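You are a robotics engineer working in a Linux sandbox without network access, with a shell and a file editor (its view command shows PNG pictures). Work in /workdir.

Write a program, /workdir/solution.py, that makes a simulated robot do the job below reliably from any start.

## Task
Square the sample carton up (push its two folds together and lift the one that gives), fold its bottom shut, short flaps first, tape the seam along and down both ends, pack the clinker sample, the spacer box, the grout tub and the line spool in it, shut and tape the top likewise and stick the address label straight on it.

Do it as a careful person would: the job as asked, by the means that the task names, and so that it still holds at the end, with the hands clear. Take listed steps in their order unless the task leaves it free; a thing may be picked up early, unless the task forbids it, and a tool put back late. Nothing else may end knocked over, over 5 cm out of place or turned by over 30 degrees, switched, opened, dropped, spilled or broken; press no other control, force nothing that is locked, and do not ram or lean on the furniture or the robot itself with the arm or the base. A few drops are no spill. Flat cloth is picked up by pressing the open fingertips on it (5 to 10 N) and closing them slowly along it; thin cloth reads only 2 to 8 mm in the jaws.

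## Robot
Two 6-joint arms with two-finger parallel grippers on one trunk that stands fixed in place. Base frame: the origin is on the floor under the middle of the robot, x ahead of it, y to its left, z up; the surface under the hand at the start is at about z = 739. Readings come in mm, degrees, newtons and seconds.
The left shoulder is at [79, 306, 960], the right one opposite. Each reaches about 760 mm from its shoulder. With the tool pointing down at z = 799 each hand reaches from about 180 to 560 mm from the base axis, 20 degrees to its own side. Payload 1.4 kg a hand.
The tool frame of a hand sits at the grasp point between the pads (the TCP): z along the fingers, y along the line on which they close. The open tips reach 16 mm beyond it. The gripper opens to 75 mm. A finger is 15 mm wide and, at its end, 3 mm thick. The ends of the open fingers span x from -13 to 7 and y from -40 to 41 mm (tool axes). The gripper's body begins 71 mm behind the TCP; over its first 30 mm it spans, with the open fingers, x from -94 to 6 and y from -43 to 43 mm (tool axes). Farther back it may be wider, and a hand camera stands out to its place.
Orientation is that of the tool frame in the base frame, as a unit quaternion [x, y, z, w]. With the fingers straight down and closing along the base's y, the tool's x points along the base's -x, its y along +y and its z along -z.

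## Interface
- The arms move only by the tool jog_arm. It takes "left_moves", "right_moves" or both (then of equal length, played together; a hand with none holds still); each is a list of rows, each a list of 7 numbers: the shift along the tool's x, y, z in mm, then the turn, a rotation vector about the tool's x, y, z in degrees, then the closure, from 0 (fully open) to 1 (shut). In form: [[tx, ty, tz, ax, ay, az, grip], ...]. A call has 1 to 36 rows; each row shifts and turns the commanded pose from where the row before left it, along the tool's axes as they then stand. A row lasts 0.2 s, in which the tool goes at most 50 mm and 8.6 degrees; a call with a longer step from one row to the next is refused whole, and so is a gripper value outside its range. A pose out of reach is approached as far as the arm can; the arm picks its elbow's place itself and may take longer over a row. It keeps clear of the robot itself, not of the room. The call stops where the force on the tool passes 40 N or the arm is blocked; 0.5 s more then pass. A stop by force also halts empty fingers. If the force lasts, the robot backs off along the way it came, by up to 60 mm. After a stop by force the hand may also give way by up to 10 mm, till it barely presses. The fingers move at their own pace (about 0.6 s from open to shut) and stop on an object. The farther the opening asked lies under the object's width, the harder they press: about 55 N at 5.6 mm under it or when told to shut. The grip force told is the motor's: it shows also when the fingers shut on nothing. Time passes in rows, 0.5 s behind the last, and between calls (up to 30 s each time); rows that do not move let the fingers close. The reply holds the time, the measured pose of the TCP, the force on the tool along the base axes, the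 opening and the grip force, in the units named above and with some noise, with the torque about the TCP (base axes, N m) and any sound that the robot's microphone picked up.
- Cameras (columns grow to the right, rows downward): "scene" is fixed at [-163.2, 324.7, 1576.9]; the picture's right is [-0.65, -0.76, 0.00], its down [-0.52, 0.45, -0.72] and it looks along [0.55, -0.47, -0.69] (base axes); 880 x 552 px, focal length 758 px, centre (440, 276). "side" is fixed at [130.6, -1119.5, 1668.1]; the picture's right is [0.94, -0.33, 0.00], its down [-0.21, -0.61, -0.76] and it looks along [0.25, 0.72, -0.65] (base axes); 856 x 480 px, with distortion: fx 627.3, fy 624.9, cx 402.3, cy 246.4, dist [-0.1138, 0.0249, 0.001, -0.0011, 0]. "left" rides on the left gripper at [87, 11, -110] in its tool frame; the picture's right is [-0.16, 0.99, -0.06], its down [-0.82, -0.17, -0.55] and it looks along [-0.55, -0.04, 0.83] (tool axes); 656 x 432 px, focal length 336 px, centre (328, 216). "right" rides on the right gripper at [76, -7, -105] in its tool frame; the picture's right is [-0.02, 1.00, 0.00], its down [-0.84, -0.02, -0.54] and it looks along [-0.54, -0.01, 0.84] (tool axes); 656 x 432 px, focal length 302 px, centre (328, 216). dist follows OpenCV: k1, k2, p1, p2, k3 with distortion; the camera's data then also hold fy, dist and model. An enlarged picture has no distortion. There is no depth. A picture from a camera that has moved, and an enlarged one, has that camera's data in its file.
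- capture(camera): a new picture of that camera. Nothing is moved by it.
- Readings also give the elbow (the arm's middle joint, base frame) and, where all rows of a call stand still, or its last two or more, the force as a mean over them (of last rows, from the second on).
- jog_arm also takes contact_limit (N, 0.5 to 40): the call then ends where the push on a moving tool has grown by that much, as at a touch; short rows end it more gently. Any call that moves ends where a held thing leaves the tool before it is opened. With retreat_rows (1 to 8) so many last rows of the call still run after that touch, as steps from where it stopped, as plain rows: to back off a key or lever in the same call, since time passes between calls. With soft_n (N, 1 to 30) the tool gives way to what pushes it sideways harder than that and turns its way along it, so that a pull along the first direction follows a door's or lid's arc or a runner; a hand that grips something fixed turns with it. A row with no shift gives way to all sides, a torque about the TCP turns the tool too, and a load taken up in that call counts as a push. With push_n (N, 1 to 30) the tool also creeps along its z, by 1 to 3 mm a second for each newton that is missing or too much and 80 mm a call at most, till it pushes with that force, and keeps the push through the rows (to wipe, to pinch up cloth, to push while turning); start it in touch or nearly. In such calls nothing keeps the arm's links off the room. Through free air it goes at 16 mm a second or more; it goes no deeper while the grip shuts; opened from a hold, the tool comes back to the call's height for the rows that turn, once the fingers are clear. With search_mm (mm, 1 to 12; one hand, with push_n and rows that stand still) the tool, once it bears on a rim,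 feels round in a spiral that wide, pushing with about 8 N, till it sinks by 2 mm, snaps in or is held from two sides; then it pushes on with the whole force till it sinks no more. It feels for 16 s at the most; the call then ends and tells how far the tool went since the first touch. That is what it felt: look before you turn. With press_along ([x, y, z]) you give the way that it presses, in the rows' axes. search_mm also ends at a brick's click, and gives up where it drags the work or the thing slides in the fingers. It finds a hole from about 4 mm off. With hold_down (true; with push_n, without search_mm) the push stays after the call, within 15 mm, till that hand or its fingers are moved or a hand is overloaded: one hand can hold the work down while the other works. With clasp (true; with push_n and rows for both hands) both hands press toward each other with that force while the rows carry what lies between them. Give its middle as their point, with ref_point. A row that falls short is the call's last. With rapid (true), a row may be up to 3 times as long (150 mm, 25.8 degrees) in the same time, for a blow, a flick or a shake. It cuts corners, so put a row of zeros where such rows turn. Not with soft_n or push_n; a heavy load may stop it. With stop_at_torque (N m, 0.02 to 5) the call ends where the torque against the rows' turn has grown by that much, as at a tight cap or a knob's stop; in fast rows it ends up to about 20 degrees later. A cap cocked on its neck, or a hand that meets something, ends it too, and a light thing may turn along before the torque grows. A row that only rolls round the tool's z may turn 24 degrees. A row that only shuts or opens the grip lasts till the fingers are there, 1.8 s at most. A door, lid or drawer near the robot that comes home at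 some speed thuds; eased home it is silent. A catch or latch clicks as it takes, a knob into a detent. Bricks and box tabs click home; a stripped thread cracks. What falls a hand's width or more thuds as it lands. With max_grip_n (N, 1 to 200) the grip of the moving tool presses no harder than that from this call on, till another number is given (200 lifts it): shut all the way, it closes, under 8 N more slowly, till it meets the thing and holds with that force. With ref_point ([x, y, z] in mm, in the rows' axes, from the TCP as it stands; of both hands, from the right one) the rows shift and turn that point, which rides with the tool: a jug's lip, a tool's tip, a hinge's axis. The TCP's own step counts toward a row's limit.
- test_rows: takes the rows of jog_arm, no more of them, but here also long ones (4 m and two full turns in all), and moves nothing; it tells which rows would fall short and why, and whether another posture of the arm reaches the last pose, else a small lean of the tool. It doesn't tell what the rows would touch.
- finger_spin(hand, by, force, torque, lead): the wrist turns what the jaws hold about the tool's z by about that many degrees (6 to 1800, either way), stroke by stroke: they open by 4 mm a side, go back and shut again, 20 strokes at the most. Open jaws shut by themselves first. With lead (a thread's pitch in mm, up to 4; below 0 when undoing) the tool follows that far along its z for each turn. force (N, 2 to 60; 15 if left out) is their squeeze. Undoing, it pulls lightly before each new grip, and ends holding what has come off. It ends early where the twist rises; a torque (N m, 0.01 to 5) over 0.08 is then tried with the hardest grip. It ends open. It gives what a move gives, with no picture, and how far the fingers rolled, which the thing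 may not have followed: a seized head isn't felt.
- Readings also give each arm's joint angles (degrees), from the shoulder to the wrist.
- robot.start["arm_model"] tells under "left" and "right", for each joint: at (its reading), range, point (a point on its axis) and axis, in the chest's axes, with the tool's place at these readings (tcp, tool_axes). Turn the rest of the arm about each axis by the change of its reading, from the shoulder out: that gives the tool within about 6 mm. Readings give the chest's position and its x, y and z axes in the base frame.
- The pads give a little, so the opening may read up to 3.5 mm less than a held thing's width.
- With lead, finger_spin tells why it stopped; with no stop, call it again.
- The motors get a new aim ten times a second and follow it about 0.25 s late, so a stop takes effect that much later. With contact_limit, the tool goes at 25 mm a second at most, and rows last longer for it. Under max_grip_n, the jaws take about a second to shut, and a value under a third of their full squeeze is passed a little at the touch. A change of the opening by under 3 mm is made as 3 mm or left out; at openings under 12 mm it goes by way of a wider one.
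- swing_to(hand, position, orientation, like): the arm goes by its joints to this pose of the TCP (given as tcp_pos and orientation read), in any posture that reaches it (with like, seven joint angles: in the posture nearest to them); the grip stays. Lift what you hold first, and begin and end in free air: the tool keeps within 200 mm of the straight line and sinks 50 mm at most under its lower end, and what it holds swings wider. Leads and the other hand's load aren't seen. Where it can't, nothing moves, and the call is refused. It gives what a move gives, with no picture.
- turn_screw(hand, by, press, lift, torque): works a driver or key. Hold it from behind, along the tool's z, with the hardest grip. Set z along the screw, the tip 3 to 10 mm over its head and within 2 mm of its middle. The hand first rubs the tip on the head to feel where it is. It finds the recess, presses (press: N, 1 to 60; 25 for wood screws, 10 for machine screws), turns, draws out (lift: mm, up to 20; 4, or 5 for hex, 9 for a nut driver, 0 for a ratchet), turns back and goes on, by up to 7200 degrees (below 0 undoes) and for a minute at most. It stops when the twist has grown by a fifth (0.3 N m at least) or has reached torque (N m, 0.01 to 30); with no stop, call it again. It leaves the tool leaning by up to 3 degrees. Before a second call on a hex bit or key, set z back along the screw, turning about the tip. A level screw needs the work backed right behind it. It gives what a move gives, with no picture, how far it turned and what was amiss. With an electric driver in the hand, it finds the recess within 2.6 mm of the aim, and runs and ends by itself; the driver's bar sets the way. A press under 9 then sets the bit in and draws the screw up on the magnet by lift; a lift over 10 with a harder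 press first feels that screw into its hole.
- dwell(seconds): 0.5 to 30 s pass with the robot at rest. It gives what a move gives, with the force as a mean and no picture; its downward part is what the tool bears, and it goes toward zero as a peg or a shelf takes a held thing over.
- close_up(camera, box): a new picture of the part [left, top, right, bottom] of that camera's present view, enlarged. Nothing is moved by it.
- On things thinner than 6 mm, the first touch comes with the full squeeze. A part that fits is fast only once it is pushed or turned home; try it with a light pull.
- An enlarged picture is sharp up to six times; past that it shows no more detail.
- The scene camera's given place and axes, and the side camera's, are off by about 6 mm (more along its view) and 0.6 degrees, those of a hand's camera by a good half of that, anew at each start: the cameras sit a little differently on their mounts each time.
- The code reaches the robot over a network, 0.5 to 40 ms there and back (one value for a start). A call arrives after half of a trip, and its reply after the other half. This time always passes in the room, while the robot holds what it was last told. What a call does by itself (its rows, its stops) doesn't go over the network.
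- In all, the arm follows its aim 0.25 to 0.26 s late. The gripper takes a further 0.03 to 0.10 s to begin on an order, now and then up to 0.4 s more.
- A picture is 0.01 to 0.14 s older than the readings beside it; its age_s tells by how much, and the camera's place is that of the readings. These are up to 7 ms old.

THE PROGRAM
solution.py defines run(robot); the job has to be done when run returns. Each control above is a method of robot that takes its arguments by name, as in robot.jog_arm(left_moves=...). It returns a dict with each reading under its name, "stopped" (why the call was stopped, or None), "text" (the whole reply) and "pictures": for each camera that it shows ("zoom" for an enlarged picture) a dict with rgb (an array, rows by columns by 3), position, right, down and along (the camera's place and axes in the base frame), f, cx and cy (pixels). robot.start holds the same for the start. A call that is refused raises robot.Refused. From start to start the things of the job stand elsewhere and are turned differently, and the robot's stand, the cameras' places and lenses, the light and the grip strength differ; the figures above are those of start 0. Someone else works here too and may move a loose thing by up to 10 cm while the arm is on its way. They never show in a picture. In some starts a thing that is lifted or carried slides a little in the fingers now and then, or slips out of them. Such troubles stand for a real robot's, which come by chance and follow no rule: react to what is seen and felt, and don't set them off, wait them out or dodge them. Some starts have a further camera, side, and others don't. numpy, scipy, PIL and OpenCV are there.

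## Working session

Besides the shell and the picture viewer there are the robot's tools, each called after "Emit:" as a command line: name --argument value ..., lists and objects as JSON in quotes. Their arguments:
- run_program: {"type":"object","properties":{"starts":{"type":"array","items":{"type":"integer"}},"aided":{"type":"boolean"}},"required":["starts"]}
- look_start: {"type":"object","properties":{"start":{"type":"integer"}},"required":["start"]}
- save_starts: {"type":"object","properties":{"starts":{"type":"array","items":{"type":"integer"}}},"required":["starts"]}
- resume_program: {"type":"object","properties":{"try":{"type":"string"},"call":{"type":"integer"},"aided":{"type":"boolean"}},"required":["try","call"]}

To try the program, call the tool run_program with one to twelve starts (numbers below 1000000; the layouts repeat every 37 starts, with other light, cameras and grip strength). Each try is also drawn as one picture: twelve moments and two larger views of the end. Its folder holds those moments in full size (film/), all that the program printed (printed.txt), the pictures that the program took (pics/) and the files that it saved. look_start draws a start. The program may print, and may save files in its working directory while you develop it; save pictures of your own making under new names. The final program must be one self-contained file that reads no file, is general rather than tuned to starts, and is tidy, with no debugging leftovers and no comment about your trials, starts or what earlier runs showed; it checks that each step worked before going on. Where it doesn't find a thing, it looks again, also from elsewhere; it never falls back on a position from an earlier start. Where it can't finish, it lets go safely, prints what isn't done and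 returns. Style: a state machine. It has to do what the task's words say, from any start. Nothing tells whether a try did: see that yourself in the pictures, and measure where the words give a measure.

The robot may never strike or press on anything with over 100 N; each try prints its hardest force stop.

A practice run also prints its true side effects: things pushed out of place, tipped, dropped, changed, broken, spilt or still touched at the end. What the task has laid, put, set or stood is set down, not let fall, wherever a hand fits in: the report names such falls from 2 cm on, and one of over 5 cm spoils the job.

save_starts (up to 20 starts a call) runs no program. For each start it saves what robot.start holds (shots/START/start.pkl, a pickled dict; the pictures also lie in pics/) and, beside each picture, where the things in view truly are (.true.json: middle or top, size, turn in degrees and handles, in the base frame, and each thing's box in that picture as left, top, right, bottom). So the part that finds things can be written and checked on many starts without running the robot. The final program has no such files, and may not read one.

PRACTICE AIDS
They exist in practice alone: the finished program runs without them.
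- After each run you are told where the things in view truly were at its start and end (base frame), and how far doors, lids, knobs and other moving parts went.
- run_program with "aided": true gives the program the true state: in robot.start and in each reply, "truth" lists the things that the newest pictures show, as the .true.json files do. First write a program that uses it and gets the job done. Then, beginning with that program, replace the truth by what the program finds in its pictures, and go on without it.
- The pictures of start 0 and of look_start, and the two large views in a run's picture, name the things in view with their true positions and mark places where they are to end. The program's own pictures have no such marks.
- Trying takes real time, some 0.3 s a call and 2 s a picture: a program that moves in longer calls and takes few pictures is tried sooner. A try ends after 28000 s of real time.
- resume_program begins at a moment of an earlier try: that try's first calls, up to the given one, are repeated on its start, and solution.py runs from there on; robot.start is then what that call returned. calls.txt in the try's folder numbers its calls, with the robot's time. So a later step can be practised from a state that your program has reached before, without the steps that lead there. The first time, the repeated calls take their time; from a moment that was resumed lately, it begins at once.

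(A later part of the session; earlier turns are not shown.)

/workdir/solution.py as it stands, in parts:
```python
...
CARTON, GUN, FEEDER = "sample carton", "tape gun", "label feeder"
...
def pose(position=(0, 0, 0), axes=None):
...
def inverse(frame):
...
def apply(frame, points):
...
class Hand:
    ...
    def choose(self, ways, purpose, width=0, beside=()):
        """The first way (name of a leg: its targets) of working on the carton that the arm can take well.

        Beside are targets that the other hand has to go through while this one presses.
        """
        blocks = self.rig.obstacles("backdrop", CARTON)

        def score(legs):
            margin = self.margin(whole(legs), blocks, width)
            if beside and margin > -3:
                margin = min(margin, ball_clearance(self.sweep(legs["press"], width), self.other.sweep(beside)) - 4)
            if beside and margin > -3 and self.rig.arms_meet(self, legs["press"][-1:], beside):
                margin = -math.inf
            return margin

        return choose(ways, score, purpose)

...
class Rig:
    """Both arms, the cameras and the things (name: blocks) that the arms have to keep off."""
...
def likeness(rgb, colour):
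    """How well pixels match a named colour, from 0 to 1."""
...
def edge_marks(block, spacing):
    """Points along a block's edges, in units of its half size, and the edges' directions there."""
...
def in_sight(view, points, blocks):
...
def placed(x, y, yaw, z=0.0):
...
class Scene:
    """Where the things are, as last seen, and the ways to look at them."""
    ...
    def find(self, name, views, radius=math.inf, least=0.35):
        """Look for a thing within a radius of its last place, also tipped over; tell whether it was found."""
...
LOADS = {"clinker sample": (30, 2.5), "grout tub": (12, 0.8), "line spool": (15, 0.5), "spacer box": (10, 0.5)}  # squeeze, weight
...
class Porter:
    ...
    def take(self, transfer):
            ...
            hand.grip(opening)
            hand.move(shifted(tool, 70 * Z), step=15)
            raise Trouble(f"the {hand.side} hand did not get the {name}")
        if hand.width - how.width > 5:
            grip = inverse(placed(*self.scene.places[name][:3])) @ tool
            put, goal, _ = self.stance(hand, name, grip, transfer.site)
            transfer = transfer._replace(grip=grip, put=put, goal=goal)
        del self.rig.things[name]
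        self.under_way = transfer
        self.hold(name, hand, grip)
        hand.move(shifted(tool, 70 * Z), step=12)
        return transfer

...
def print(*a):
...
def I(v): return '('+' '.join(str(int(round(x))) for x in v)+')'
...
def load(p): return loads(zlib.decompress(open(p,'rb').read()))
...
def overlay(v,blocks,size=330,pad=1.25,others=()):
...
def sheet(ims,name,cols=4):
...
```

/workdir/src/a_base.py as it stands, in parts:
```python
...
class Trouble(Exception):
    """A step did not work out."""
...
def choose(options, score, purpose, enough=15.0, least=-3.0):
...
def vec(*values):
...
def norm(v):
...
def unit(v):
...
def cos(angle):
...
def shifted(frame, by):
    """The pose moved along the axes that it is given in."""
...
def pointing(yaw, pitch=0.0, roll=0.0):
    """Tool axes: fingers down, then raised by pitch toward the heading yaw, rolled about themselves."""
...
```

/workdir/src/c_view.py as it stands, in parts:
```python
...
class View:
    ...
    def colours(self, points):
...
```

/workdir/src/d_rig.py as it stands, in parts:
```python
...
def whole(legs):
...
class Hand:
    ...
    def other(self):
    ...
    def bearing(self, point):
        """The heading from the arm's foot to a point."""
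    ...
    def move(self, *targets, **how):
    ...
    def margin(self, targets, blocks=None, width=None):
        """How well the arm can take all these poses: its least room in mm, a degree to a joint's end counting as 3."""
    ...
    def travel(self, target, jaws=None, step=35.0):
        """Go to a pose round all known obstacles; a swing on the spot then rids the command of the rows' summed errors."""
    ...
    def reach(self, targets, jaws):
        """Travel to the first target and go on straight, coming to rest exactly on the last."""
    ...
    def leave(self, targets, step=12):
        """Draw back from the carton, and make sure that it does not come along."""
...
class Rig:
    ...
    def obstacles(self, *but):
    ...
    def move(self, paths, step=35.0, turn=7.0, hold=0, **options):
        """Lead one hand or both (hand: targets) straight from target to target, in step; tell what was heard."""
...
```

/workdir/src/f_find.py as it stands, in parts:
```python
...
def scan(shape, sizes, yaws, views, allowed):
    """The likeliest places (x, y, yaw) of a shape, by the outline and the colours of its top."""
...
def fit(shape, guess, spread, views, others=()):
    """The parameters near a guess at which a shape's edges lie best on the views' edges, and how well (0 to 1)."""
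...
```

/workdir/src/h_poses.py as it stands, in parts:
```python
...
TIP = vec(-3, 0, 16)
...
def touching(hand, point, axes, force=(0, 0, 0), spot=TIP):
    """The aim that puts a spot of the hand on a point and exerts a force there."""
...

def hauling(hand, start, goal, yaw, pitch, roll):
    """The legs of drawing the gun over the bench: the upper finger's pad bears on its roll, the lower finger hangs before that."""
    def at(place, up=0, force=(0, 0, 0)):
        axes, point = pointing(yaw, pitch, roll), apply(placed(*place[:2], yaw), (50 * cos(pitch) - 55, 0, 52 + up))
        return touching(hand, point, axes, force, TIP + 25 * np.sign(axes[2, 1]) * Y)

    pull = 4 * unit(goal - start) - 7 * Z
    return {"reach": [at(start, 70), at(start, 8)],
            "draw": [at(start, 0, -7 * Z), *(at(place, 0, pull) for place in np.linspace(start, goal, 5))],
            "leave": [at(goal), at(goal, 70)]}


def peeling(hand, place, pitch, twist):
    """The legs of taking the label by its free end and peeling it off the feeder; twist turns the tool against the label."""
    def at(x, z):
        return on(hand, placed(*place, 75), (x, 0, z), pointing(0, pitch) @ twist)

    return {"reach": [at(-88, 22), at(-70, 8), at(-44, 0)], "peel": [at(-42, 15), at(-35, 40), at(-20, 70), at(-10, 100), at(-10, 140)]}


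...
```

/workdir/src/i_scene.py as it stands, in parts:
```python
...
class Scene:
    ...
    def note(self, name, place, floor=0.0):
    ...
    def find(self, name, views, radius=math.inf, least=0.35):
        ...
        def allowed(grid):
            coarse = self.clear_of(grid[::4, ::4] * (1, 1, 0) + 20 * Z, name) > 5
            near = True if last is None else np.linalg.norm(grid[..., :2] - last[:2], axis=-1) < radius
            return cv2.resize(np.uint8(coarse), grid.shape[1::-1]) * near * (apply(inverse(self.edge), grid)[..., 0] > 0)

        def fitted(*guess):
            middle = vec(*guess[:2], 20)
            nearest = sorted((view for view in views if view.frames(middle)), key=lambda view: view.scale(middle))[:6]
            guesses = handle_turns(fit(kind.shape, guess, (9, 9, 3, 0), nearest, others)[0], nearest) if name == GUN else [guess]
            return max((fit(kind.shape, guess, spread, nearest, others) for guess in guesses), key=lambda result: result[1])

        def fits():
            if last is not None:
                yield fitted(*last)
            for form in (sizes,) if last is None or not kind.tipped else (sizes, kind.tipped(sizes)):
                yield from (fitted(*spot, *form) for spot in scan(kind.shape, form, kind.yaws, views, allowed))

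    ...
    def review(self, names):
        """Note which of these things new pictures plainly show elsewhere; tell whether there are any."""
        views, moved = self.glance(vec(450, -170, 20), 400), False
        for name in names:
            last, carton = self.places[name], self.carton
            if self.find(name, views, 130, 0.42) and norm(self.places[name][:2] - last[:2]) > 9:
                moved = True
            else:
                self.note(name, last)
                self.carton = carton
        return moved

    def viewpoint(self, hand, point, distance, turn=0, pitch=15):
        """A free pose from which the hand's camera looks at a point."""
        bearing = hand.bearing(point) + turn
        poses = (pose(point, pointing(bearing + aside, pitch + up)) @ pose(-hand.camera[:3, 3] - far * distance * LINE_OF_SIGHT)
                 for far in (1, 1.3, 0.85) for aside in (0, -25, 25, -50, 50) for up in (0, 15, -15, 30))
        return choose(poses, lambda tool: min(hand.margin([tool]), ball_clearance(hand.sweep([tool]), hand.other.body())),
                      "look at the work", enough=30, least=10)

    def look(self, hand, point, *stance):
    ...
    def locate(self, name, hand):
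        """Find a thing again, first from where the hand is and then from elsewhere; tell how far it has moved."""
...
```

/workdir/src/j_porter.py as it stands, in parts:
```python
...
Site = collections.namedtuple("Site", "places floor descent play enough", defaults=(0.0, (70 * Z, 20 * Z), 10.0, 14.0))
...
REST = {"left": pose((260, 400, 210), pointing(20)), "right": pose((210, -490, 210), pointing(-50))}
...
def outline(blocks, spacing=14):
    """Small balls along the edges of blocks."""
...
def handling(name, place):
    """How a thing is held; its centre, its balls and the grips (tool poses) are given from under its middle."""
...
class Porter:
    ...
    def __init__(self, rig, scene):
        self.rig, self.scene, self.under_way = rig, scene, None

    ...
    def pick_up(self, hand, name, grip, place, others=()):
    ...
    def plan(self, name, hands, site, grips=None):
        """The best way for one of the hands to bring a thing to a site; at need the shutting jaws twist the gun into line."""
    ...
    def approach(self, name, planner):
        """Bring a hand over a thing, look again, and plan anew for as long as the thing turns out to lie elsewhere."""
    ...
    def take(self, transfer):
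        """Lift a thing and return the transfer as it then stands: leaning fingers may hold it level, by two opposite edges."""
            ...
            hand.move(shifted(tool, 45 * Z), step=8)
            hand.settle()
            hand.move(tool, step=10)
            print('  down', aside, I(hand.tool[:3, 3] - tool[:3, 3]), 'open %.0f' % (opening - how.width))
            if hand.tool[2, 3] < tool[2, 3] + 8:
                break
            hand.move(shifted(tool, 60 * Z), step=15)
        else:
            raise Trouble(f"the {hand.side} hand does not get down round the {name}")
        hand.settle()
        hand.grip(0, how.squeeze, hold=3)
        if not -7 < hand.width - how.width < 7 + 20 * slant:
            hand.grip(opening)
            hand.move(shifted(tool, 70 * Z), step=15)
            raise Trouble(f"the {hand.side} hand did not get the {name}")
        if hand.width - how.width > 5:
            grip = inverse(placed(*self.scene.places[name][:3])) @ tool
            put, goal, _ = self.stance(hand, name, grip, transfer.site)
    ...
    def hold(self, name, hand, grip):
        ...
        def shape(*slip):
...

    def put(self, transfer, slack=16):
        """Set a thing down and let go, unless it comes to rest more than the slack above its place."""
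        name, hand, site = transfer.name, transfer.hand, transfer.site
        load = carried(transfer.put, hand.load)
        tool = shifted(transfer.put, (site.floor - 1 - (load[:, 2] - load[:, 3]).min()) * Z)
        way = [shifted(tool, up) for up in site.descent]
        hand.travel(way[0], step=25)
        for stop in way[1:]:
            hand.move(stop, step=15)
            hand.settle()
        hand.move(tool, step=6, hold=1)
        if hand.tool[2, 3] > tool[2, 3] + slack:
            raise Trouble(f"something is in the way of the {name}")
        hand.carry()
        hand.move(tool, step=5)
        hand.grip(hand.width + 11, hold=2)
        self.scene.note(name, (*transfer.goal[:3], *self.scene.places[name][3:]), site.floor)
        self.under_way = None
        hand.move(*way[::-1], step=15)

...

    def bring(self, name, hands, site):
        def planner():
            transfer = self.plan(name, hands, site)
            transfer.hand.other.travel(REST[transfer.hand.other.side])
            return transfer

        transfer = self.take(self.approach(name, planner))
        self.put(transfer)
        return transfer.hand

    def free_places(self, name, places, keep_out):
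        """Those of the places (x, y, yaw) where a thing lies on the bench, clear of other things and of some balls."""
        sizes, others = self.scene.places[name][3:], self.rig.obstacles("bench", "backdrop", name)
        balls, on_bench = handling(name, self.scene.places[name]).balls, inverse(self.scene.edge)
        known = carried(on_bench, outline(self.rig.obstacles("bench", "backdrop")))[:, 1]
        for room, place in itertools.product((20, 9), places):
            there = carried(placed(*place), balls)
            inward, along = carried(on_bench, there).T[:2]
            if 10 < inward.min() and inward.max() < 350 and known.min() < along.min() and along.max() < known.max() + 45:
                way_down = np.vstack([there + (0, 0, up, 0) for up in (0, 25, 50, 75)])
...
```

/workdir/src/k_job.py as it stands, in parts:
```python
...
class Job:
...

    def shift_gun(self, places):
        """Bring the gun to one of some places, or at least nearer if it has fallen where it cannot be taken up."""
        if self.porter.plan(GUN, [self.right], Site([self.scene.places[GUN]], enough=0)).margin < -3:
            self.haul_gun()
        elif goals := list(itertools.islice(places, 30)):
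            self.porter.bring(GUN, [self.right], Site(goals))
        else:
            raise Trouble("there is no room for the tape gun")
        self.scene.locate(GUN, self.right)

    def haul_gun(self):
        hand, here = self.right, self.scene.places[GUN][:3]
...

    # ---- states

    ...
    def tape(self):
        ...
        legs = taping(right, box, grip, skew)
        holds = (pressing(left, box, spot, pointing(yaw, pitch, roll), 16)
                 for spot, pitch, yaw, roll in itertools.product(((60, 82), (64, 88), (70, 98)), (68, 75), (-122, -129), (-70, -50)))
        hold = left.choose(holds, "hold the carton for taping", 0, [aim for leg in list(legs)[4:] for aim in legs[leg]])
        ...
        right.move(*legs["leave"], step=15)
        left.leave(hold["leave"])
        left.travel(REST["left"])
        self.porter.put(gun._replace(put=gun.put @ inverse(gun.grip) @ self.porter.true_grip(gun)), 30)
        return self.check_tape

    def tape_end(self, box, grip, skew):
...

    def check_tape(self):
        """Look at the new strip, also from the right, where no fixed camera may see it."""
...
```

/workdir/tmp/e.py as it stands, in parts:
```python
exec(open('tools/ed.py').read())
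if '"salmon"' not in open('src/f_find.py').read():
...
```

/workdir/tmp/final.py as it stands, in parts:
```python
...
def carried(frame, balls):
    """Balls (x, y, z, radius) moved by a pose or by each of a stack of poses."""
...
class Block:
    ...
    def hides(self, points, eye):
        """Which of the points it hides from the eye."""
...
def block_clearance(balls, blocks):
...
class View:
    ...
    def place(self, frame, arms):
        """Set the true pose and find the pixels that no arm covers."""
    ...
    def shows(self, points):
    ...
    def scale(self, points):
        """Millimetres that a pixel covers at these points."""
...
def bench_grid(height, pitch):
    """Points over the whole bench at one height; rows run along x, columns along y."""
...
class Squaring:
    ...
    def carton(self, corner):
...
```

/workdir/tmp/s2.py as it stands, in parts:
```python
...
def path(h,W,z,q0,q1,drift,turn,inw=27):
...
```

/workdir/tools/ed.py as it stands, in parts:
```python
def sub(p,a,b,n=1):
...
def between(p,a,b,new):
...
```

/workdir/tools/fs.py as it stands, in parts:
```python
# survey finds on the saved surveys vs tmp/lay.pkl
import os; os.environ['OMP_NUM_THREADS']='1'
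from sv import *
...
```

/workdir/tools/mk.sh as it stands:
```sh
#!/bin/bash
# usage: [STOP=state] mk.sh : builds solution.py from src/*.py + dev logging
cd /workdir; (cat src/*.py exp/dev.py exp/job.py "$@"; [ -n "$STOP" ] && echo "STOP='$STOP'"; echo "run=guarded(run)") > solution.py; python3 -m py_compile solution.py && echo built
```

View /workdir/runs/102_start268/film.png

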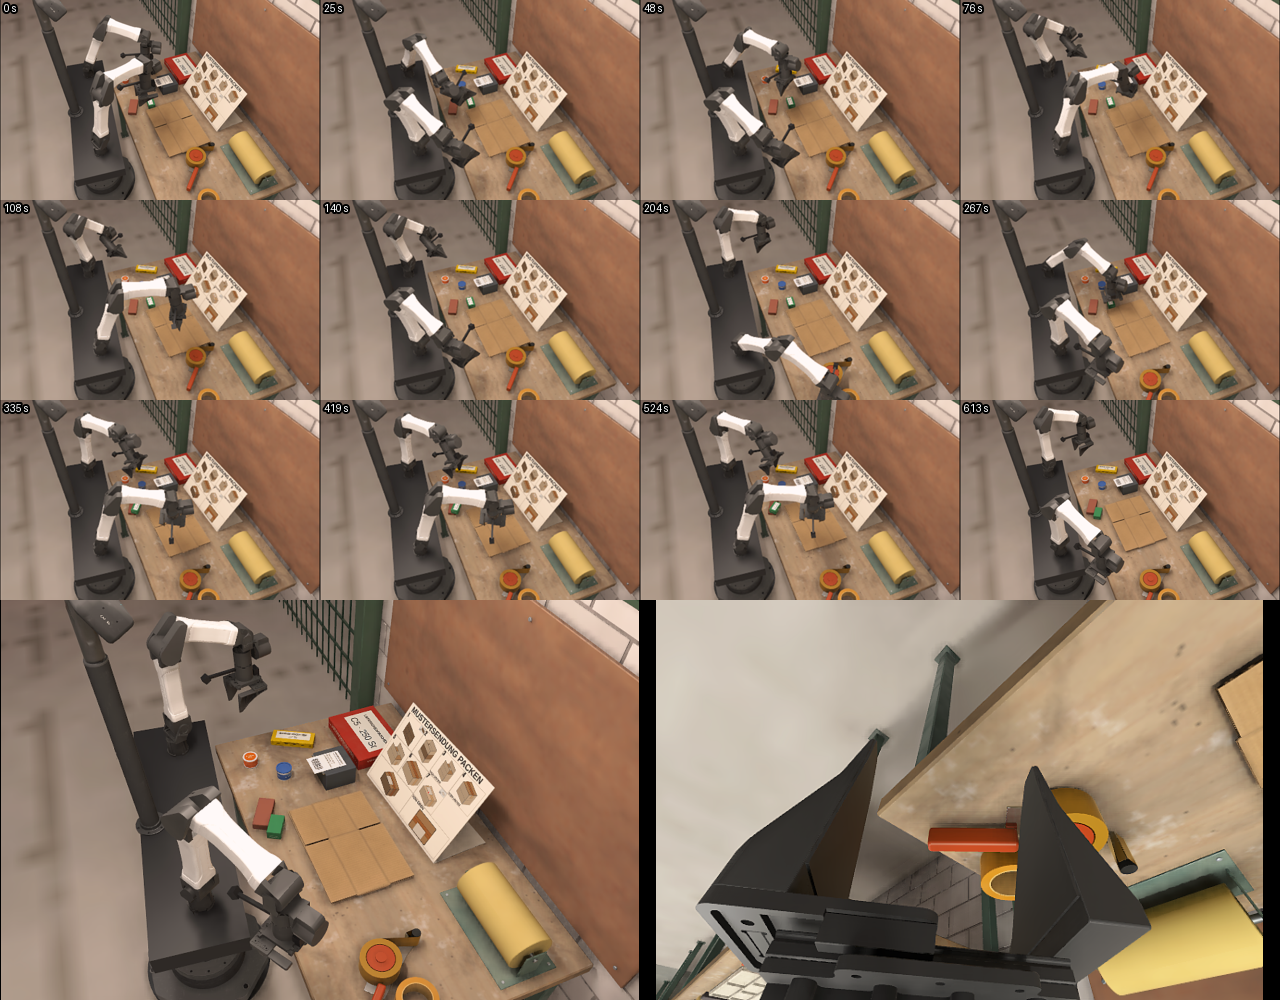

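```bash
cd /workdir; cat src/f_find.py
```

```text
# ---------------------------------------------------------------- finding things

COLOURS = {  # hue, its tolerance, least and most saturation, least and most brightness
    "blue": (212, 30, 0.3, 1.2, 0.15, 1.2), "green": (135, 40, 0.3, 1.2, 0.1, 1.2),
    "yellow": (52, 14, 0.55, 1.2, 0.4, 1.2), "orange": (27, 15, 0.45, 1.2, 0.35, 1.2),
    "red": (0, 15, 0.55, 1.2, 0.3, 1.2), "brick": (355, 24, 0.25, 0.75, 0.15, 0.9),
    "white": (0, 999, -0.2, 0.28, 0.55, 1.2), "dark": (0, 999, -0.2, 0.45, -0.2, 0.48),
    "salmon": (19, 20, 0.25, 1.2, 0.5, 1.2),
}


def likeness(rgb, colour):
    """How well pixels match a named colour, from 0 to 1."""
    hue, tolerance, *limits = COLOURS[colour]
    h, s, v = cv2.cvtColor(np.float32(rgb).reshape(-1, 1, 3) / 255, cv2.COLOR_RGB2HSV)[:, 0].T
    inside = np.min([s - limits[0], limits[1] - s, v - limits[2], limits[3] - v], axis=0)
    return (np.exp(-(wrap(h - hue) / tolerance) ** 4 / 2) * np.clip(0.5 + inside / 0.16, 0, 1)).reshape(rgb.shape[:-1])


def contrasts(rgb):
    """Colours in a space where equal steps are about equally telling."""
    mix = np.float32([[0.33, 0.33, 0.33], [1.4, -1.4, 0], [0.45, 0.45, -0.9]])
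    return cv2.transform(cv2.log(np.float32(rgb).reshape(len(rgb), -1, 3) + 30), mix).reshape(rgb.shape)


def edge_marks(block, spacing):
    """Points along a block's edges, in units of its half size, and the edges' directions there."""
    if block.rounding:
        angles = np.linspace(0, 360, max(8, int(8 * block.rounding / spacing)), endpoint=False)
        return np.array([[(cos(a), sin(a), z), (-sin(a), cos(a), 0)] for z in (-1, 1) for a in angles]).swapaxes(0, 1)
    marks = []
    for axis, half in enumerate(block.half):
        count = int(2 * half / spacing)
        marks += [[np.roll(((2 * k + 1) / count - 1, *corner), axis), np.roll(X, axis)]
                  for corner in itertools.product((-1, 1), repeat=2) for k in range(count)]
    return np.reshape(marks, (-1, 2, 3)).swapaxes(0, 1)


def from_above(views, height):
    """The bench at one height as seen from straight above: a grid of points and the views' median colour at each."""
    grid = bench_grid(height, 2)
    layers = np.full((len(views), *grid.shape), 999, np.int16)
    for layer, view in zip(layers, views):
        seen = view.shows(grid) & (view.scale(grid) < 2.4)
        layer[seen] = view.colours(grid)[seen]
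    middle = np.maximum((layers < 999).sum(0) - 1, 0) // 2
    return grid, np.take_along_axis(np.sort(layers, axis=0), middle[None], 0)[0] % 999


def scan(shape, sizes, yaws, views, allowed):
    """The likeliest places (x, y, yaw) of a shape, by the outline and the colours of its top."""
    blocks = shape(0, 0, 0, *sizes)
    tops = [np.abs(block.frame[2, :3]) @ block.half + block.frame[2, 3] for block in blocks]
    blocks = [block for block, top in zip(blocks, tops) if top > max(tops) - 14]
    grid, picture = from_above(views, max(tops) - 2)
    along_x, along_y = np.gradient(cv2.GaussianBlur(contrasts(picture), (0, 0), 0.8), axis=(0, 1))
    edges = ((along_x + 1j * along_y) ** 2).sum(2) / ((along_x ** 2 + along_y ** 2).sum(2) + 0.025 ** 2)
    edges = [cv2.GaussianBlur(np.float32(part), (0, 0), 1.5) for part in (edges.real, edges.imag)]
    outline, directions, patches = [], [], []
    for block in blocks:
        marks, along = edge_marks(block, 3)
        up = marks @ block.frame[2, :3] > 0.95
        outline.append(apply(block.frame, marks[up] * block.half))
        directions.append(along[up] @ block.frame[:2, :3].T @ (1, 1j))
        if block.colour:
            patches.append((apply(block.frame, 0.83 * marks[up] * block.half), likeness(picture, block.colour)))

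    def gathered(field, points, weights, yaw):
        cells = np.rint(points @ rot(yaw * Z)[:2].T / 2).astype(int)
        reach = np.abs(cells).max()
        kernel = np.zeros((2 * reach + 1, 2 * reach + 1), np.float32)
        np.add.at(kernel, tuple((cells + reach).T), weights / len(points))
        return cv2.filter2D(np.float32(field), -1, kernel, borderType=cv2.BORDER_CONSTANT)

    scores = []
    for yaw in yaws:
        across = -(np.concatenate(directions) * complex(cos(yaw), sin(yaw))) ** 2
        score = sum(gathered(part, np.vstack(outline), weights, yaw) for part, weights in zip(edges, (across.real, across.imag)))
        for points, field in patches:
            score *= 0.05 + gathered(field, points, 1.0, yaw)
        scores.append(score)
    best, places = np.max(scores, axis=0) * allowed(grid), []
    least = 0.6 * best.max()
    while len(places) < 3 and best.max() > least:
        cell = np.unravel_index(best.argmax(), best.shape)
        places.append((*grid[cell][:2], yaws[np.argmax([score[cell] for score in scores])]))
        best[np.linalg.norm(grid - grid[cell], axis=2) < 25] = 0
    return places


def in_sight(view, points, blocks):
    seen = view.shows(points)
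    for block in blocks:
        seen &= ~block.hides(points, view.frame[:3, 3])
    return seen


def edge_profiles(view, pixels, along, across, reach):
    """For each pixel, how clearly an edge of its direction shows at each step across it, from 0 to 1."""
    steps = np.arange(-reach - 1, reach + 2, dtype=np.float32)[:, None]
    lines = np.float32(pixels)[:, None] + steps * np.float32(across)[:, None]
    changes = []
    for offset in (-4, -2, 0, 2, 4):
        colours = contrasts(sample(view.rgb, lines + offset * np.float32(along)[:, None]))
        changes.append(colours[:, 2:] - colours[:, :-2])
    strength = np.sqrt((np.mean(changes, axis=0) ** 2).sum(2))
    peaks = (strength == ndimage.maximum_filter1d(strength, 3)) * sample(view.open, lines[:, 1:-1], cv2.INTER_NEAREST)
    doubt = 0.025 ** 2 + 4 * np.median(strength, axis=1, keepdims=True) ** 2 + 3 * np.var(changes, axis=0).sum(2)
    return peaks * strength ** 2 / (strength ** 2 + doubt)


def fit(shape, guess, spread, views, others=()):
    """The parameters near a guess at which a shape's edges lie best on the views' edges, and how well (0 to 1)."""
    random = np.random.default_rng(0)
    guess, spread = np.asarray(guess, float), np.asarray(spread, float)
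    free = np.diag(spread)[spread > 0]
    marks = [edge_marks(block, 16) for block in shape(*guess)]

    def points_at(x):
        return np.vstack([apply(block.frame, mark[0] * block.half) for block, mark in zip(shape(*(guess + x @ free)), marks)])

    x, scatter, quality = np.zeros(len(free)), np.eye(len(free)), 0.0
    for _ in range(3):
        blocks, points = shape(*(guess + x @ free)), points_at(x)
        directions = np.vstack([mark[1] @ block.frame[:3, :3].T for block, mark in zip(blocks, marks)])
        moved = np.array([points + directions] + [points_at(x + 0.01 * e) for e in np.eye(len(x))])
        parts = []
        for view in views:
            pixels = view.project(points)
            shifts = view.project(moved) - pixels
            seen = in_sight(view, points, [*blocks, *others]) & (np.linalg.norm(shifts[0], axis=1) * view.scale(points) > 0.3)
            if seen.any():
                step = np.maximum(1, 0.8 / view.scale(points[seen]))[:, None]
                along = unit(shifts[0, seen])
                across = along[:, ::-1] * (1, -1)
                parts.append(((view, pixels[seen], along * step, across * step), (shifts[1:, seen] * across / step).sum(2) / 0.01))
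        if not parts:
            break
        slopes = np.hstack([part[1] for part in parts])
        reach = int(np.clip(2.5 * np.linalg.norm(scatter @ slopes, axis=0).max(), 14, 60))
        profiles = np.vstack([edge_profiles(*part[0], reach) for part in parts])
        middles = np.arange(len(profiles)) * profiles.shape[1] + reach
        shift, scatter = np.zeros(len(x)), np.vstack([scatter, 0.15 * np.eye(len(x))])
        for _ in range(7):
            width = 2 * int(np.clip(0.35 * np.linalg.norm(scatter @ slopes, axis=0).mean(), 1, 6)) + 1
            soft = ndimage.uniform_filter1d(ndimage.maximum_filter1d(profiles, width), width)
            soft[:, [0, -1]] = 0
            trials = shift + random.normal(size=(400, len(scatter))) @ scatter
            offsets = np.clip(np.rint(trials @ slopes), -reach, reach).astype(int)
            hits = soft.ravel()[middles + offsets].sum(1)
            best = trials[np.argsort(((x + trials) ** 2).sum(1) - hits)[:30]]
            shift, quality = best.mean(0), hits.max() / (len(profiles) + 5)
            scatter = 1.2 * (best - shift) / math.sqrt(len(best))
        x += shift
    return guess + x @ free, quality
```

```bash
cd /workdir && ls runs/102_start268/pics/*.png | sed 's/.*\///' | awk -F_ '$1>=184 && $1<=215' | tr '\n' ' '; echo; sed -n '186,194p' runs/102_start268/calls.txt; echo "--- finds that followed a DRAW/SQUARE/STAND/SURVEY line (reviews)"; for d in runs/09[5679]_start* runs/102_start*; do awk -v d=$d '/ (DRAW|SQUARE|STAND|SURVEY)$/{s=$2; next} s!="" && / find /{print d, s, $0} {s=""}' $d/log.txt; done | sed 's/err.*//' | cut -c6-
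```

```text
203_right.png 204_zoom.png 205_zoom.png 214_left.png 215_right.png 
186 240.4 s jog_arm
187 241.1 s swing_to
188 241.1 s capture
189 241.1 s capture
190 241.2 s close_up
191 241.2 s close_up
192 244.3 s test_rows
193 248.7 s jog_arm
194 249.4 s swing_to
--- finds that followed a DRAW/SQUARE/STAND/SURVEY line (reviews)
095_start185 DRAW   216 find sample carton (415 -246 20) q0.56 
095_start186 STAND   736 find spacer box (497 142 111) q0.56 
095_start188 SURVEY   136 find tape gun () q0.24 
095_start188 DRAW   214 find sample carton (450 -259 -19) q0.49 
095_start189 DRAW   204 find sample carton (418 -139 0) q0.50 
095_start191 DRAW   265 find sample carton (455 -255 8) q0.52 
095_start193 DRAW   171 find sample carton (483 -197 8) q0.59 
095_start194 DRAW   208 find sample carton (507 -114 9) q0.51 
095_start195 DRAW   171 find sample carton (486 -131 -10) q0.58 
095_start195 SQUARE   181 find spacer box (225 -24 92) q0.46 
095_start195 STAND   265 find spacer box (299 80 -2) q0.62 
095_start207 DRAW   210 find sample carton (443 -279 -18) q0.50 
095_start218 DRAW   286 find sample carton (429 -303 0) q0.58 
096_start224 DRAW   211 find sample carton (451 -221 25) q0.53 
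096_start233 DRAW   249 find sample carton (445 -320 -19) q0.52 
096_start234 DRAW   207 find sample carton (421 -199 -3) q0.61 
096_start237 DRAW   204 find sample carton (504 -239 10) q0.53 
096_start238 DRAW   258 find sample carton (510 -213 -2) q0.61 
096_start239 DRAW   211 find sample carton (469 -112 -18) q0.50 
096_start240 DRAW   208 find sample carton (507 -241 -29) q0.55 
096_start241 DRAW   204 find sample carton (489 -183 -44) q0.56 
096_start243 DRAW   204 find sample carton (503 -116 10) q0.61 
097_start239 DRAW   214 find sample carton (470 -111 -19) q0.51 
097_start242 DRAW   325 find sample carton (487 -322 -11) q0.56 
097_start245 STAND   227 find clinker sample (282 43 97) q0.44 
097_start245 STAND   716 find clinker sample (349 101 67) q0.63 
097_start246 DRAW   212 find sample carton (490 -282 3) q0.60 
097_start247 DRAW   207 find sample carton (422 -93 11) q0.56 
097_start248 DRAW   205 find sample carton (422 -141 18) q0.54 
097_start249 DRAW   207 find sample carton (422 -76 10) q0.57 
097_start250 DRAW   169 find sample carton (487 -220 -9) q0.55 
097_start251 DRAW   259 find sample carton (529 -319 -9) q0.54 
097_start252 DRAW   210 find sample carton (478 -284 11) q0.56 
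099_start235 DRAW   169 find sample carton (426 -200 -11) q0.56 
099_start242 DRAW   267 find sample carton (489 -321 -11) q0.55 
099_start244 DRAW   209 find sample carton (442 -279 -18) q0.54 
099_start246 DRAW   212 find sample carton (490 -300 3) q0.60 
099_start248 DRAW   207 find sample carton (423 -140 18) q0.54 
099_start254 DRAW   169 find sample carton (427 -217 -4) q0.49 
099_start255 SURVEY   136 find line spool () q0.17 
099_start255 SURVEY   296 find sample carton (391 -265 5) q0.54 
099_start255 DRAW   459 find sample carton (419 -264 17) q0.58 
099_start256 DRAW   254 find sample carton (447 -280 -2) q0.60 
099_start257 DRAW   171 find sample carton (419 -120 16) q0.56 
099_start259 DRAW   213 find sample carton (415 -245 20) q0.58 
102_start260 STAND   254 find clinker sample (326 215 96) q0.49 
102_start260 STAND   701 find clinker sample (406 168 91) q0.65 
102_start261 DRAW   210 find sample carton (451 -220 26) q0.56 
102_start262 DRAW   218 find sample carton (449 -258 -19) q0.55 
102_start263 DRAW   205 find sample carton (417 -139 0) q0.55 
102_start265 DRAW   244 find sample carton (448 -247 9) q0.52 
102_start268 DRAW   192 find clinker sample (220 161 89) q0.43 
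102_start268 SQUARE   258 find clinker sample (287 57 72) q0.57 
102_start268 DRAW   490 find clinker sample (219 169 89) q0.49 
102_start269 DRAW   171 find sample carton (470 -132 -9) q0.49 
102_start269 DRAW   198 find sample carton (462 -137 -2) q0.54 
102_start269 DRAW   370 find sample carton (451 -113 1) q0.54 
102_start269 DRAW   464 find sample carton (447 -112 1) q0.55 
102_start269 DRAW   556 find sample carton (446 -119 1) q0.55 
102_start269 STAND   676 find spacer box (313 103 1) q0.50 
102_start270 DRAW   263 find sample carton (446 -318 -19) q0.53 
102_start271 DRAW   169 find sample carton (426 -223 12) q0.55 
```

```bash
cd /workdir; python3 - <<'E'
import sys,glob,pickle; sys.path[:0]=['/workdir']
from solution import *
P=sorted(glob.glob('runs/102_start260/p*.pkl')); d=load(P[-1]); B=d['things']['spacer box']; print(B[0].size,I(B[0].frame[:3,3]))
sheet([overlay(v,B,320,2.6) for v in d['views']],'tmp/m.jpg',4)
LAY=pickle.load(open('tmp/lay.pkl','rb')); LAY=LAY if isinstance(LAY,dict) else dict(enumerate(LAY))
for n in (*LOADS,GUN): print(n,sorted(round(apply(inverse(placed(*L['edge'])),(*L[n][:2],0))[0]) for L in LAY.values())[:5])
E
```

```text
(np.float64(79.16367055708402), np.float64(47.828402149156396), np.float64(32.61074593960724)) (359 -89 16)
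clinker sample [52, 53, 57, 67, 67]
grout tub [51, 54, 57, 69, 70]
line spool [44, 47, 56, 57, 65]
spacer box [73, 79, 84, 90, 93]
tape gun [209, 214, 224, 228, 229]
```

View /workdir/tmp/m.jpg

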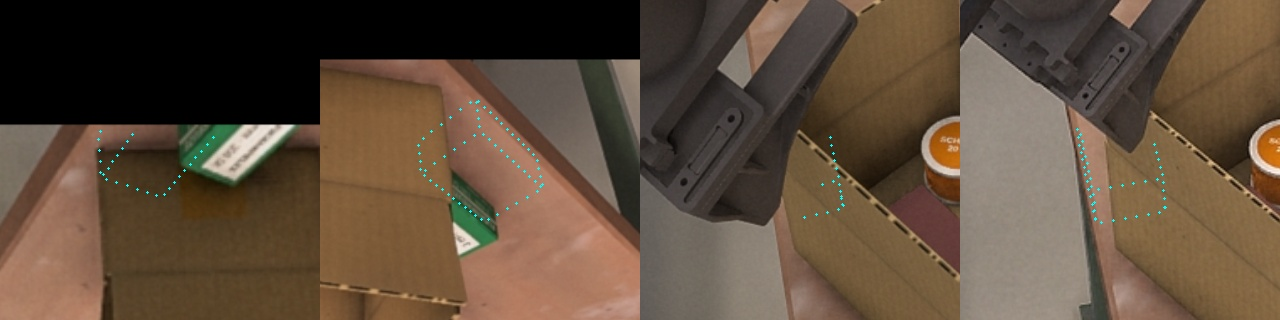

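```bash
cd /workdir; cat > tmp/col.py <<'E'
import sys,glob,os; os.environ['OMP_NUM_THREADS']='1'; sys.path[:0]=['/workdir']
from solution import *
from multiprocessing import Pool
def one(r):
    P=sorted(glob.glob(r+'/p*.pkl')); out=[]
    if not P: return out
    d=load(P[0]); T=d['things']
    for n in LOADS:
        if n not in T: continue
        b=T[n][-1]; m=edge_marks(b,8)[0]; pts=apply(b.frame,m[m[:,2]>0.95]*b.half*(0.83,0.83,1))
        oth=[x for k,B in T.items() if k not in(n,'bench','backdrop') for x in B]
        for v in d['views']:
            s=in_sight(v,pts,oth)
            if s.mean()>0.6: out.append((n,v.camera,round(float(likeness(v.colours(pts),b.colour)[s].mean()),2),r[5:]))
    return out
R=sorted(glob.glob('runs/09[15679]_start*')+glob.glob('runs/102_*'))
A=[x for o in Pool(2).map(one,R) for x in o]
for n in LOADS:
    L=sorted((x for x in A if x[0]==n),key=lambda x:x[2]); print(n,len(L),np.percentile([x[2] for x in L],[5,10,25,50]),[x[1:] for x in L[:7]])
E
timeout 500 python3 tmp/col.py; sed -n 138,165p src/b_arm.py; sed -n 1,63p src/c_view.py | grep -n "def shows" -A8; grep -n "def bench_grid" -A5 src/*.py
```

```text
clinker sample 96 [0.8 0.8 0.9 1. ] [('right', 0.06, '102_start268'), ('right', 0.66, '095_start191'), ('right', 0.7, '097_start247'), ('right', 0.71, '102_start270'), ('right', 0.75, '099_start248'), ('side', 0.76, '096_start229'), ('side', 0.76, '097_start229')]
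grout tub 120 [0.9 1.  1.  1. ] [('right', 0.0, '097_start242'), ('right', 0.86, '095_start186'), ('scene', 0.86, '097_start239'), ('right', 0.87, '102_start260'), ('side', 0.91, '097_start236'), ('right', 0.91, '099_start254'), ('right', 0.91, '102_start267')]
line spool 103 [0.4 0.5 0.7 0.9] [('right', 0.01, '097_start236'), ('right', 0.07, '091_start7'), ('right', 0.21, '099_start253'), ('right', 0.29, '091_start11'), ('scene', 0.32, '091_start12'), ('right', 0.35, '095_start194'), ('right', 0.38, '096_start240')]
spacer box 107 [0.4 0.4 0.6 0.7] [('scene', 0.0, '091_start11'), ('side', 0.0, '091_start11'), ('right', 0.0, '095_start195'), ('side', 0.29, '095_start190'), ('right', 0.35, '097_start236'), ('right', 0.42, '097_start252'), ('scene', 0.42, '099_start254')]

    def distance(self, points):
        out = np.abs((points - self.frame[:3, 3]) @ self.frame[:3, :3]) - self.half
        x, y, z = out[..., 0] + self.rounding, out[..., 1] + self.rounding, out[..., 2]
        side = np.hypot(np.maximum(x, 0), np.maximum(y, 0)) + np.minimum(np.maximum(x, y), 0) - self.rounding
        return np.hypot(np.maximum(side, 0), np.maximum(z, 0)) + np.minimum(np.maximum(side, z), 0)

    def hides(self, points, eye):
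        """Which of the points it hides from the eye."""
        back = inverse(self.frame)
        eye, half = apply(back, eye), self.half - 0.4
        way = apply(back, points) - eye + 1e-9
        enter, leave = np.sort([(-half - eye) / way, (half - eye) / way], axis=0)
        if self.rounding:
            square, middle = (way[:, :2] ** 2).sum(1), -way[:, :2] @ eye[:2]
            chord = np.sqrt(np.maximum(middle ** 2 - square * (eye[:2] @ eye[:2] - half[0] ** 2), 0))
            enter[:, :2], leave[:, :2] = ((middle - chord) / square)[:, None], ((middle + chord) / square)[:, None]
        return np.maximum(enter.max(1), 0) < np.minimum(leave.min(1), 1)


def trunk(base):
    return [Block(base @ pose((-40, 0, 430)), (400, 1200, 860)),
            *(Block(base @ pose((62, y, 900)), (150, 230)) for y in (-300, 300))]


def block_clearance(balls, blocks):
    return np.min([(block.distance(balls[..., :3]) - balls[..., 3]).min(axis=-1) for block in blocks], axis=0)

44:    def shows(self, points):
45-        return sample(self.open, self.project(points), cv2.INTER_NEAREST) > 0
46-
47-    def colours(self, points):
48-        return sample(self.rgb, self.project(points))
49-
50-    def scale(self, points):
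51-        """Millimetres that a pixel covers at these points."""
52-        return np.maximum((points - self.frame[:3, 3]) @ self.frame[:3, 2], 20) / self.f
src/c_view.py:60:def bench_grid(height, pitch):
src/c_view.py-61-    """Points over the whole bench at one height; rows run along x, columns along y."""
src/c_view.py-62-    x, y = np.meshgrid(np.arange(170, 800, pitch), np.arange(-900, 460, pitch), indexing="ij")
src/c_view.py-63-    return np.dstack([x, y, np.full(x.shape, float(height))])
```

```bash
cd /workdir; cat tools/ed.py; diff -rq src old/src_102; cat > tmp/e7.py <<'E'
exec(open('tools/ed.py').read())
# --- finding
sub('f_','''def from_above(views, height):
    """The bench at one height as seen from straight above: a grid of points and the views' median colour at each."""
    grid = bench_grid(height, 2)
''','''def top_of(block):
    return np.abs(block.frame[2, :3]) @ block.half + block.frame[2, 3]


def from_above(views, height, others):
    """The bench at one height as seen from straight above: a grid of points and the views' median colour at each."""
    grid, screens = bench_grid(height, 2), [block for block in others if top_of(block) > 95]
''')
sub('f_','''        seen = view.shows(grid) & (view.scale(grid) < 2.4)
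''','''        seen = view.shows(grid) & (view.scale(grid) < 2.4)
        if screens and seen.any():
            seen[seen] = ~np.any([block.hides(grid[seen], view.frame[:3, 3]) for block in screens], axis=0)
''')
sub('f_','def scan(shape, sizes, yaws, views, allowed):','def scan(shape, sizes, yaws, views, allowed, others=()):')
sub('f_','[np.abs(block.frame[2, :3]) @ block.half + block.frame[2, 3] for block in blocks]','[top_of(block) for block in blocks]')
sub('f_','from_above(views, max(tops) - 2)','from_above(views, max(tops) - 2, others)')
sub('f_','''def edge_profiles(''','''def colour_share(block, views, others):
    """How much of the rim of a block's top has the block's colour in the views."""
    marks = edge_marks(block, 8)[0]
    points = apply(block.frame, marks[marks[:, 2] > 0.95] * block.half * (0.83, 0.83, 1))
    return np.hstack([0.2, *(likeness(view.colours(points), block.colour)[in_sight(view, points, others)] for view in views)]).mean()


def edge_profiles(''')
sub('i_','''            return max((fit(kind.shape, guess, spread, nearest, others) for guess in guesses), key=lambda result: result[1])
''','''            place, quality = max((fit(kind.shape, guess, spread, nearest, others) for guess in guesses), key=lambda result: result[1])
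            body, *parts = kind.shape(*place)
            return place, quality if parts else quality * np.clip(4 * colour_share(body, nearest, others), 0.5, 1)
''')
sub('i_','kind.yaws, views, allowed))','kind.yaws, views, allowed, others))')
sub('i_','(apply(inverse(self.edge), grid)[..., 0] > 0)','(apply(inverse(self.edge), grid)[..., 0] > 15)')
sub('i_','''        """Note which of these things new pictures plainly show elsewhere; tell whether there are any."""''','''        """Note which of these things new pictures show elsewhere; tell whether there are any."""''')
sub('i_','''norm(self.places[name][:2] - last[:2]) > 9:
                moved = True''','''norm(self.places[name][:2] - last[:2]) > 9 and self.has_left(name, last):
                moved = True''')
sub('i_','''    def viewpoint(''','''    def has_left(self, name, place):
        """Whether a closer look bears out that a thing has left a place."""
        hand = self.rig.left if name in LOADS else self.rig.right
        post = hand.aim
        self.note(name, place)
        self.look(hand, vec(*place[:2], 20), 380)
        shift = self.locate(name, hand)
        hand.travel(post)
        return shift > 9

    def viewpoint(''')
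# --- hauling, for any loose thing
between('h_','def hauling(','def peeling(','''def hauling(hand, point, shift, axes, spot, down):
    """The legs of shifting a thing over the bench by a spot of the hand that bears on a point of its top."""
    def at(share, up=0, force=(0, 0, 0)):
        return touching(hand, point + share * shift + up * Z, axes, force, spot)

    pull = down * (0.57 * unit(shift) - Z)
    return {"reach": [at(0, 70), at(0, 8)], "draw": [at(0, 0, -down * Z), *(at(share, 0, pull) for share in np.linspace(0, 1, 5))],
            "leave": [at(1), at(1, 70)]}


def hauls(hand, name, place, shift):
    """Ways to haul a thing: an item by the shut fingertips, the gun by the upper finger's pad on the near side of its roll."""
    yaw = hand.bearing(place[:3])
    if name == GUN:
        for pitch, roll in itertools.product((40, 45, 50, 56), (90, -90)):
            axes, point = pointing(yaw, pitch, roll), apply(placed(*place[:2], yaw), (50 * cos(pitch) - 55, 0, 52))
            yield hauling(hand, point, shift, axes, TIP + 25 * np.sign(axes[2, 1]) * Y, 7)
    else:
        for pitch, aside, roll in itertools.product((25, 40, 55), (0, -30, 30), (0, 90, -90)):
            yield hauling(hand, vec(*place[:2], place[-1] + 2), shift, pointing(yaw + aside, pitch, roll), TIP, 5)


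''')
between('k_','    def shift_gun(','    # ---- states','''    def shift_gun(self, places):
        """Bring the gun to one of some places, or at least nearer if it has fallen where it cannot be taken up."""
        if self.porter.beyond_grasp(GUN, [self.right]):
            self.porter.haul(GUN, [self.right])
        elif goals := list(itertools.islice(places, 30)):
            self.porter.bring(GUN, [self.right], Site(goals))
            self.scene.locate(GUN, self.right)
        else:
            raise Trouble("there is no room for the tape gun")

''')
sub('j_p','''    def free_places(''','''    def beyond_grasp(self, name, hands):
        """Whether the hands have no room to take a thing up where it lies, or have just been balked there."""
        return name == self.balked or self.plan(name, hands, Site([self.scene.places[name]], enough=0)).margin < -3

    def haul(self, name, hands):
        """Draw a thing to the nearest place at which it can be taken up well."""
        here, self.balked, jaws = self.scene.places[name], None, 50 * (name == GUN)
        how, others = handling(name, here), self.rig.obstacles("bench", "backdrop", name)

        def suits(place):
            way = np.vstack([carried(placed(*stage), how.balls) for stage in np.linspace(here[:3], place, 8)[2:]])
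            short = place + 25 * unit(here[:3] - place)
            rooms = (self.pick_up(hand, name, grip, short)[2] for grip in how.grips[:9] for hand in hands)
            return block_clearance(way, others) > 5 and any(room > 8 for room in rooms)

        shifts = sorted(itertools.product(range(-300, 121, 30), range(-180, 181, 30), [0]), key=norm)[1:]
        goals = filter(suits, self.free_places(name, here[:3] + shifts, outline(others)))
        ways = ((hand, legs, goal) for goal in itertools.islice(goals, 4) for hand in hands for legs in hauls(hand, name, here, goal - here[:3]))
        hand, legs, goal = choose(ways, lambda way: way[0].margin(whole(way[1]), others, jaws), f"draw the {name} out", 5)
        hand.other.travel(REST[hand.other.side])
        hand.reach(legs["reach"], jaws)
        hand.move(*legs["draw"], step=8, hold=2)
        print('  hauled', name, I(here), I(goal), I(hand.force))
        self.scene.note(name, (*goal, *here[3:]))
        hand.leave(legs["leave"])
        self.scene.locate(name, hand)

    def free_places(''')
sub('j_p','self.rig, self.scene, self.under_way = rig, scene, None','self.rig, self.scene = rig, scene\n        self.under_way = self.balked = None')
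sub('j_p','''        else:
            raise Trouble(f"the {hand.side} hand does not get down''','''        else:
            self.balked = name
            raise Trouble(f"the {hand.side} hand does not get down''')
sub('j_p','''    def bring(self, name, hands, site):
''','''    def bring(self, name, hands, site):
        """Bring a thing to a site with one of some hands, and return that hand."""
''')
sub('j_p','''        transfer = self.take(self.approach(name, planner))
        self.put(transfer)
''','''        if self.beyond_grasp(name, hands):
            self.haul(name, hands)
        transfer = self.take(self.approach(name, planner))
        self.put(transfer, 16 if site.floor or name == GUN else 11)
''')
sub('j_p','def put(self, transfer, slack=16):','def put(self, transfer, slack):')
# --- a fingertip that has dug in
sub('k_','''pointing(yaw, pitch, roll), 16)
''','''pointing(yaw, pitch, roll), 13 if self.scene.carton.sealed else 16)
''')
sub('k_','''        left.leave(hold["leave"])
''','''        try:
            left.leave(hold["leave"])
        except Trouble:
            self.unhook(apply(hold["leave"][0].tool, TIP))
''')
sub('k_','''    def check_tape(''','''    def unhook(self, tip):
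        """Free a left fingertip that has dug into the card, by raising the hand steeply about it."""
        left, right = self.rig.hands
        ways = ({"leave": [touching(left, tip + up * Z, pointing(left.bearing(tip) + aside, pitch, roll)) for up in (12, 50)]}
                for pitch, aside, roll in itertools.product((15, 30), (-30, 0), (-60, -30, 0)))
        right.move(shifted(right.aim.tool, -120 * Y))
        left.leave(left.choose(ways, "free the fingertip")["leave"], 8)

    def check_tape(''')
E
python3 tmp/e7.py && grep -n "GUN\b.*=" src/a_base.py src/g_things.py | head -3; tools/mk.sh; cat src/*.py | grep -oE '^(def|class) \w+' | sort | uniq -d
```

```text
def sub(p,a,b,n=1):
    import glob
    p=glob.glob('/workdir/src/%s*.py'%p)[0] if '/' not in p else p
    s=open(p).read(); assert a in s,(p,a); open(p,'w').write(s.replace(a,b) if n==0 else s.replace(a,b,n))
def between(p,a,b,new):
    import glob
    p=glob.glob('/workdir/src/%s*.py'%p)[0] if '/' not in p else p
    s=open(p).read(); i=s.index(a); j=s.index(b,i+1) if b else len(s); open(p,'w').write(s[:i]+new+s[j:])
src/a_base.py:25:CARTON, GUN, FEEDER = "sample carton", "tape gun", "label feeder"
built
```

```bash
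cd /workdir && python3 - <<'E'
exec(open('tools/ed.py').read())
sub('j_p','''        self.under_way = transfer
''','''        self.under_way, self.balked = transfer, None
''')
E
tools/mk.sh; cat > tmp/f260.py <<'E'
import sys,glob,types,time; sys.path[:0]=['/workdir']
import solution as S
from solution import *
S.OFFLINE=True
for idx in (-1,-3,-7):
    d=load(sorted(glob.glob('runs/102_start260/p*.pkl'))[idx]); T=d['things']
    for last in ((374,36,89),(359,-89,95)):
        rig=Rig.__new__(Rig); rig.things=dict(T); sc=Scene(rig); sc.edge=T['bench'][0].frame@pose((-400,0,60))
        sc.note('spacer box',(*last,*T['spacer box'][0].size)); t=time.time()
        ok=Scene.find.__wrapped__(sc,'spacer box',d['views'],130); builtins.print(idx,ok,I(sc.places['spacer box']),round(sc.quality,2),'%.1fs'%(time.time()-t))
E
python3 tmp/f260.py; python3 tmp/pk.py runs/102_start260 6 "job.scene.note('spacer box',(396,-64,80,79,48,33)); dry.V=True" | cut -c1-900; cat tools/mock.py | head -30; ls shots | head -50 | tr '\n' ' '
```

```text
built
-1 False (374 36 89 79 48 33) 0.26 3.3s
-1 False (359 -89 95 79 48 33) 0.26 3.1s
-3 False (374 36 89 79 48 33) 0.33 3.3s
-3 False (359 -89 95 79 48 33) 0.33 3.2s
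-7 False (374 36 89 79 48 33) 0.31 3.2s
-7 False (359 -89 95 79 48 33) 0.31 3.2s
0 PACK R:box   down 0 (0 0 0) open 27 [4] R:box   down 0 (0 0 0) open 24 35 READY_GUN 35 FOLD_SHORT 53 READY_GUN 53 FOLD_SHORT 71 READY_GUN 71 FOLD_SHORT 71 FOLD_LONG 97 HOLD_SHUT 106 TAPE R:gun/0   down 0 (0 0 0) open 24 151 CHECK_TAPE 160 PEEL_LABEL 169 STICK_LABEL 193 TIDY R:gun/0   down 0 (0 0 0) open 24 208 TIDY The carton is packed, taped and labelled.
import sys; sys.path[:0]=['/workdir/tools','/workdir']
import truth as TR, solution as S, numpy as np
from scipy.spatial.transform import Rotation
class Rb:
    _n=0; rows=0
    class Refused(Exception): pass
    def __init__(s,k):
        s.start=TR.start(k); s.r=dict(s.start); s.CH={h:S.Chain(s.start['arm_model'][h],S.vec(*s.start['chest position'])) for h in S.SIDES}
    def set(s,h,T): s.r[h+'_tcp_pos']=T[:3,3]; s.r[h+'_orientation']=Rotation.from_matrix(T[:3,:3]).as_quat(); s.r[h+'_joint angles']=np.insert(s.CH[h].solve(T)[0],2,0)
    def jog_arm(s,**k):
        s._n+=1
        for h in S.SIDES:
            T=S.pose(s.r[h+'_tcp_pos'],Rotation.from_quat(s.r[h+'_orientation']).as_matrix())
            for row in k.get(h+'_moves',[]):
                if S.norm(row[:3])>50 or S.norm(row[3:6])>8.6: raise s.Refused(str(row))
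                T=T@S.pose(row[:3],S.rot(row[3:6])); s.r[h+'_gripper_width']=75*(1-row[6]); s.rows+=1
            s.set(h,T)
        return dict(s.r,heard='rip')
    def test_rows(s,**k): return dict(text='ok')
    def swing_to(s,hand,position,orientation,**k):
        s._n+=1; s.set(hand,S.pose(position,Rotation.from_quat(orientation).as_matrix())); return dict(s.r)
    def dwell(s,**k): s._n+=1; return dict(s.r)
    def capture(s,**k): s._n+=1; return dict(s.r)
    def close_up(s,camera,**k): s._n+=1; return dict(s.r,pictures={'zoom':s.r['pictures'][camera]})
0 1 10 11 12 13 14 15 16 17 18 19 2 20 21 22 23 24 25 26 27 28 29 3 30 31 32 33 34 35 36 374 4 41 5 6 7 78 8 9 
```

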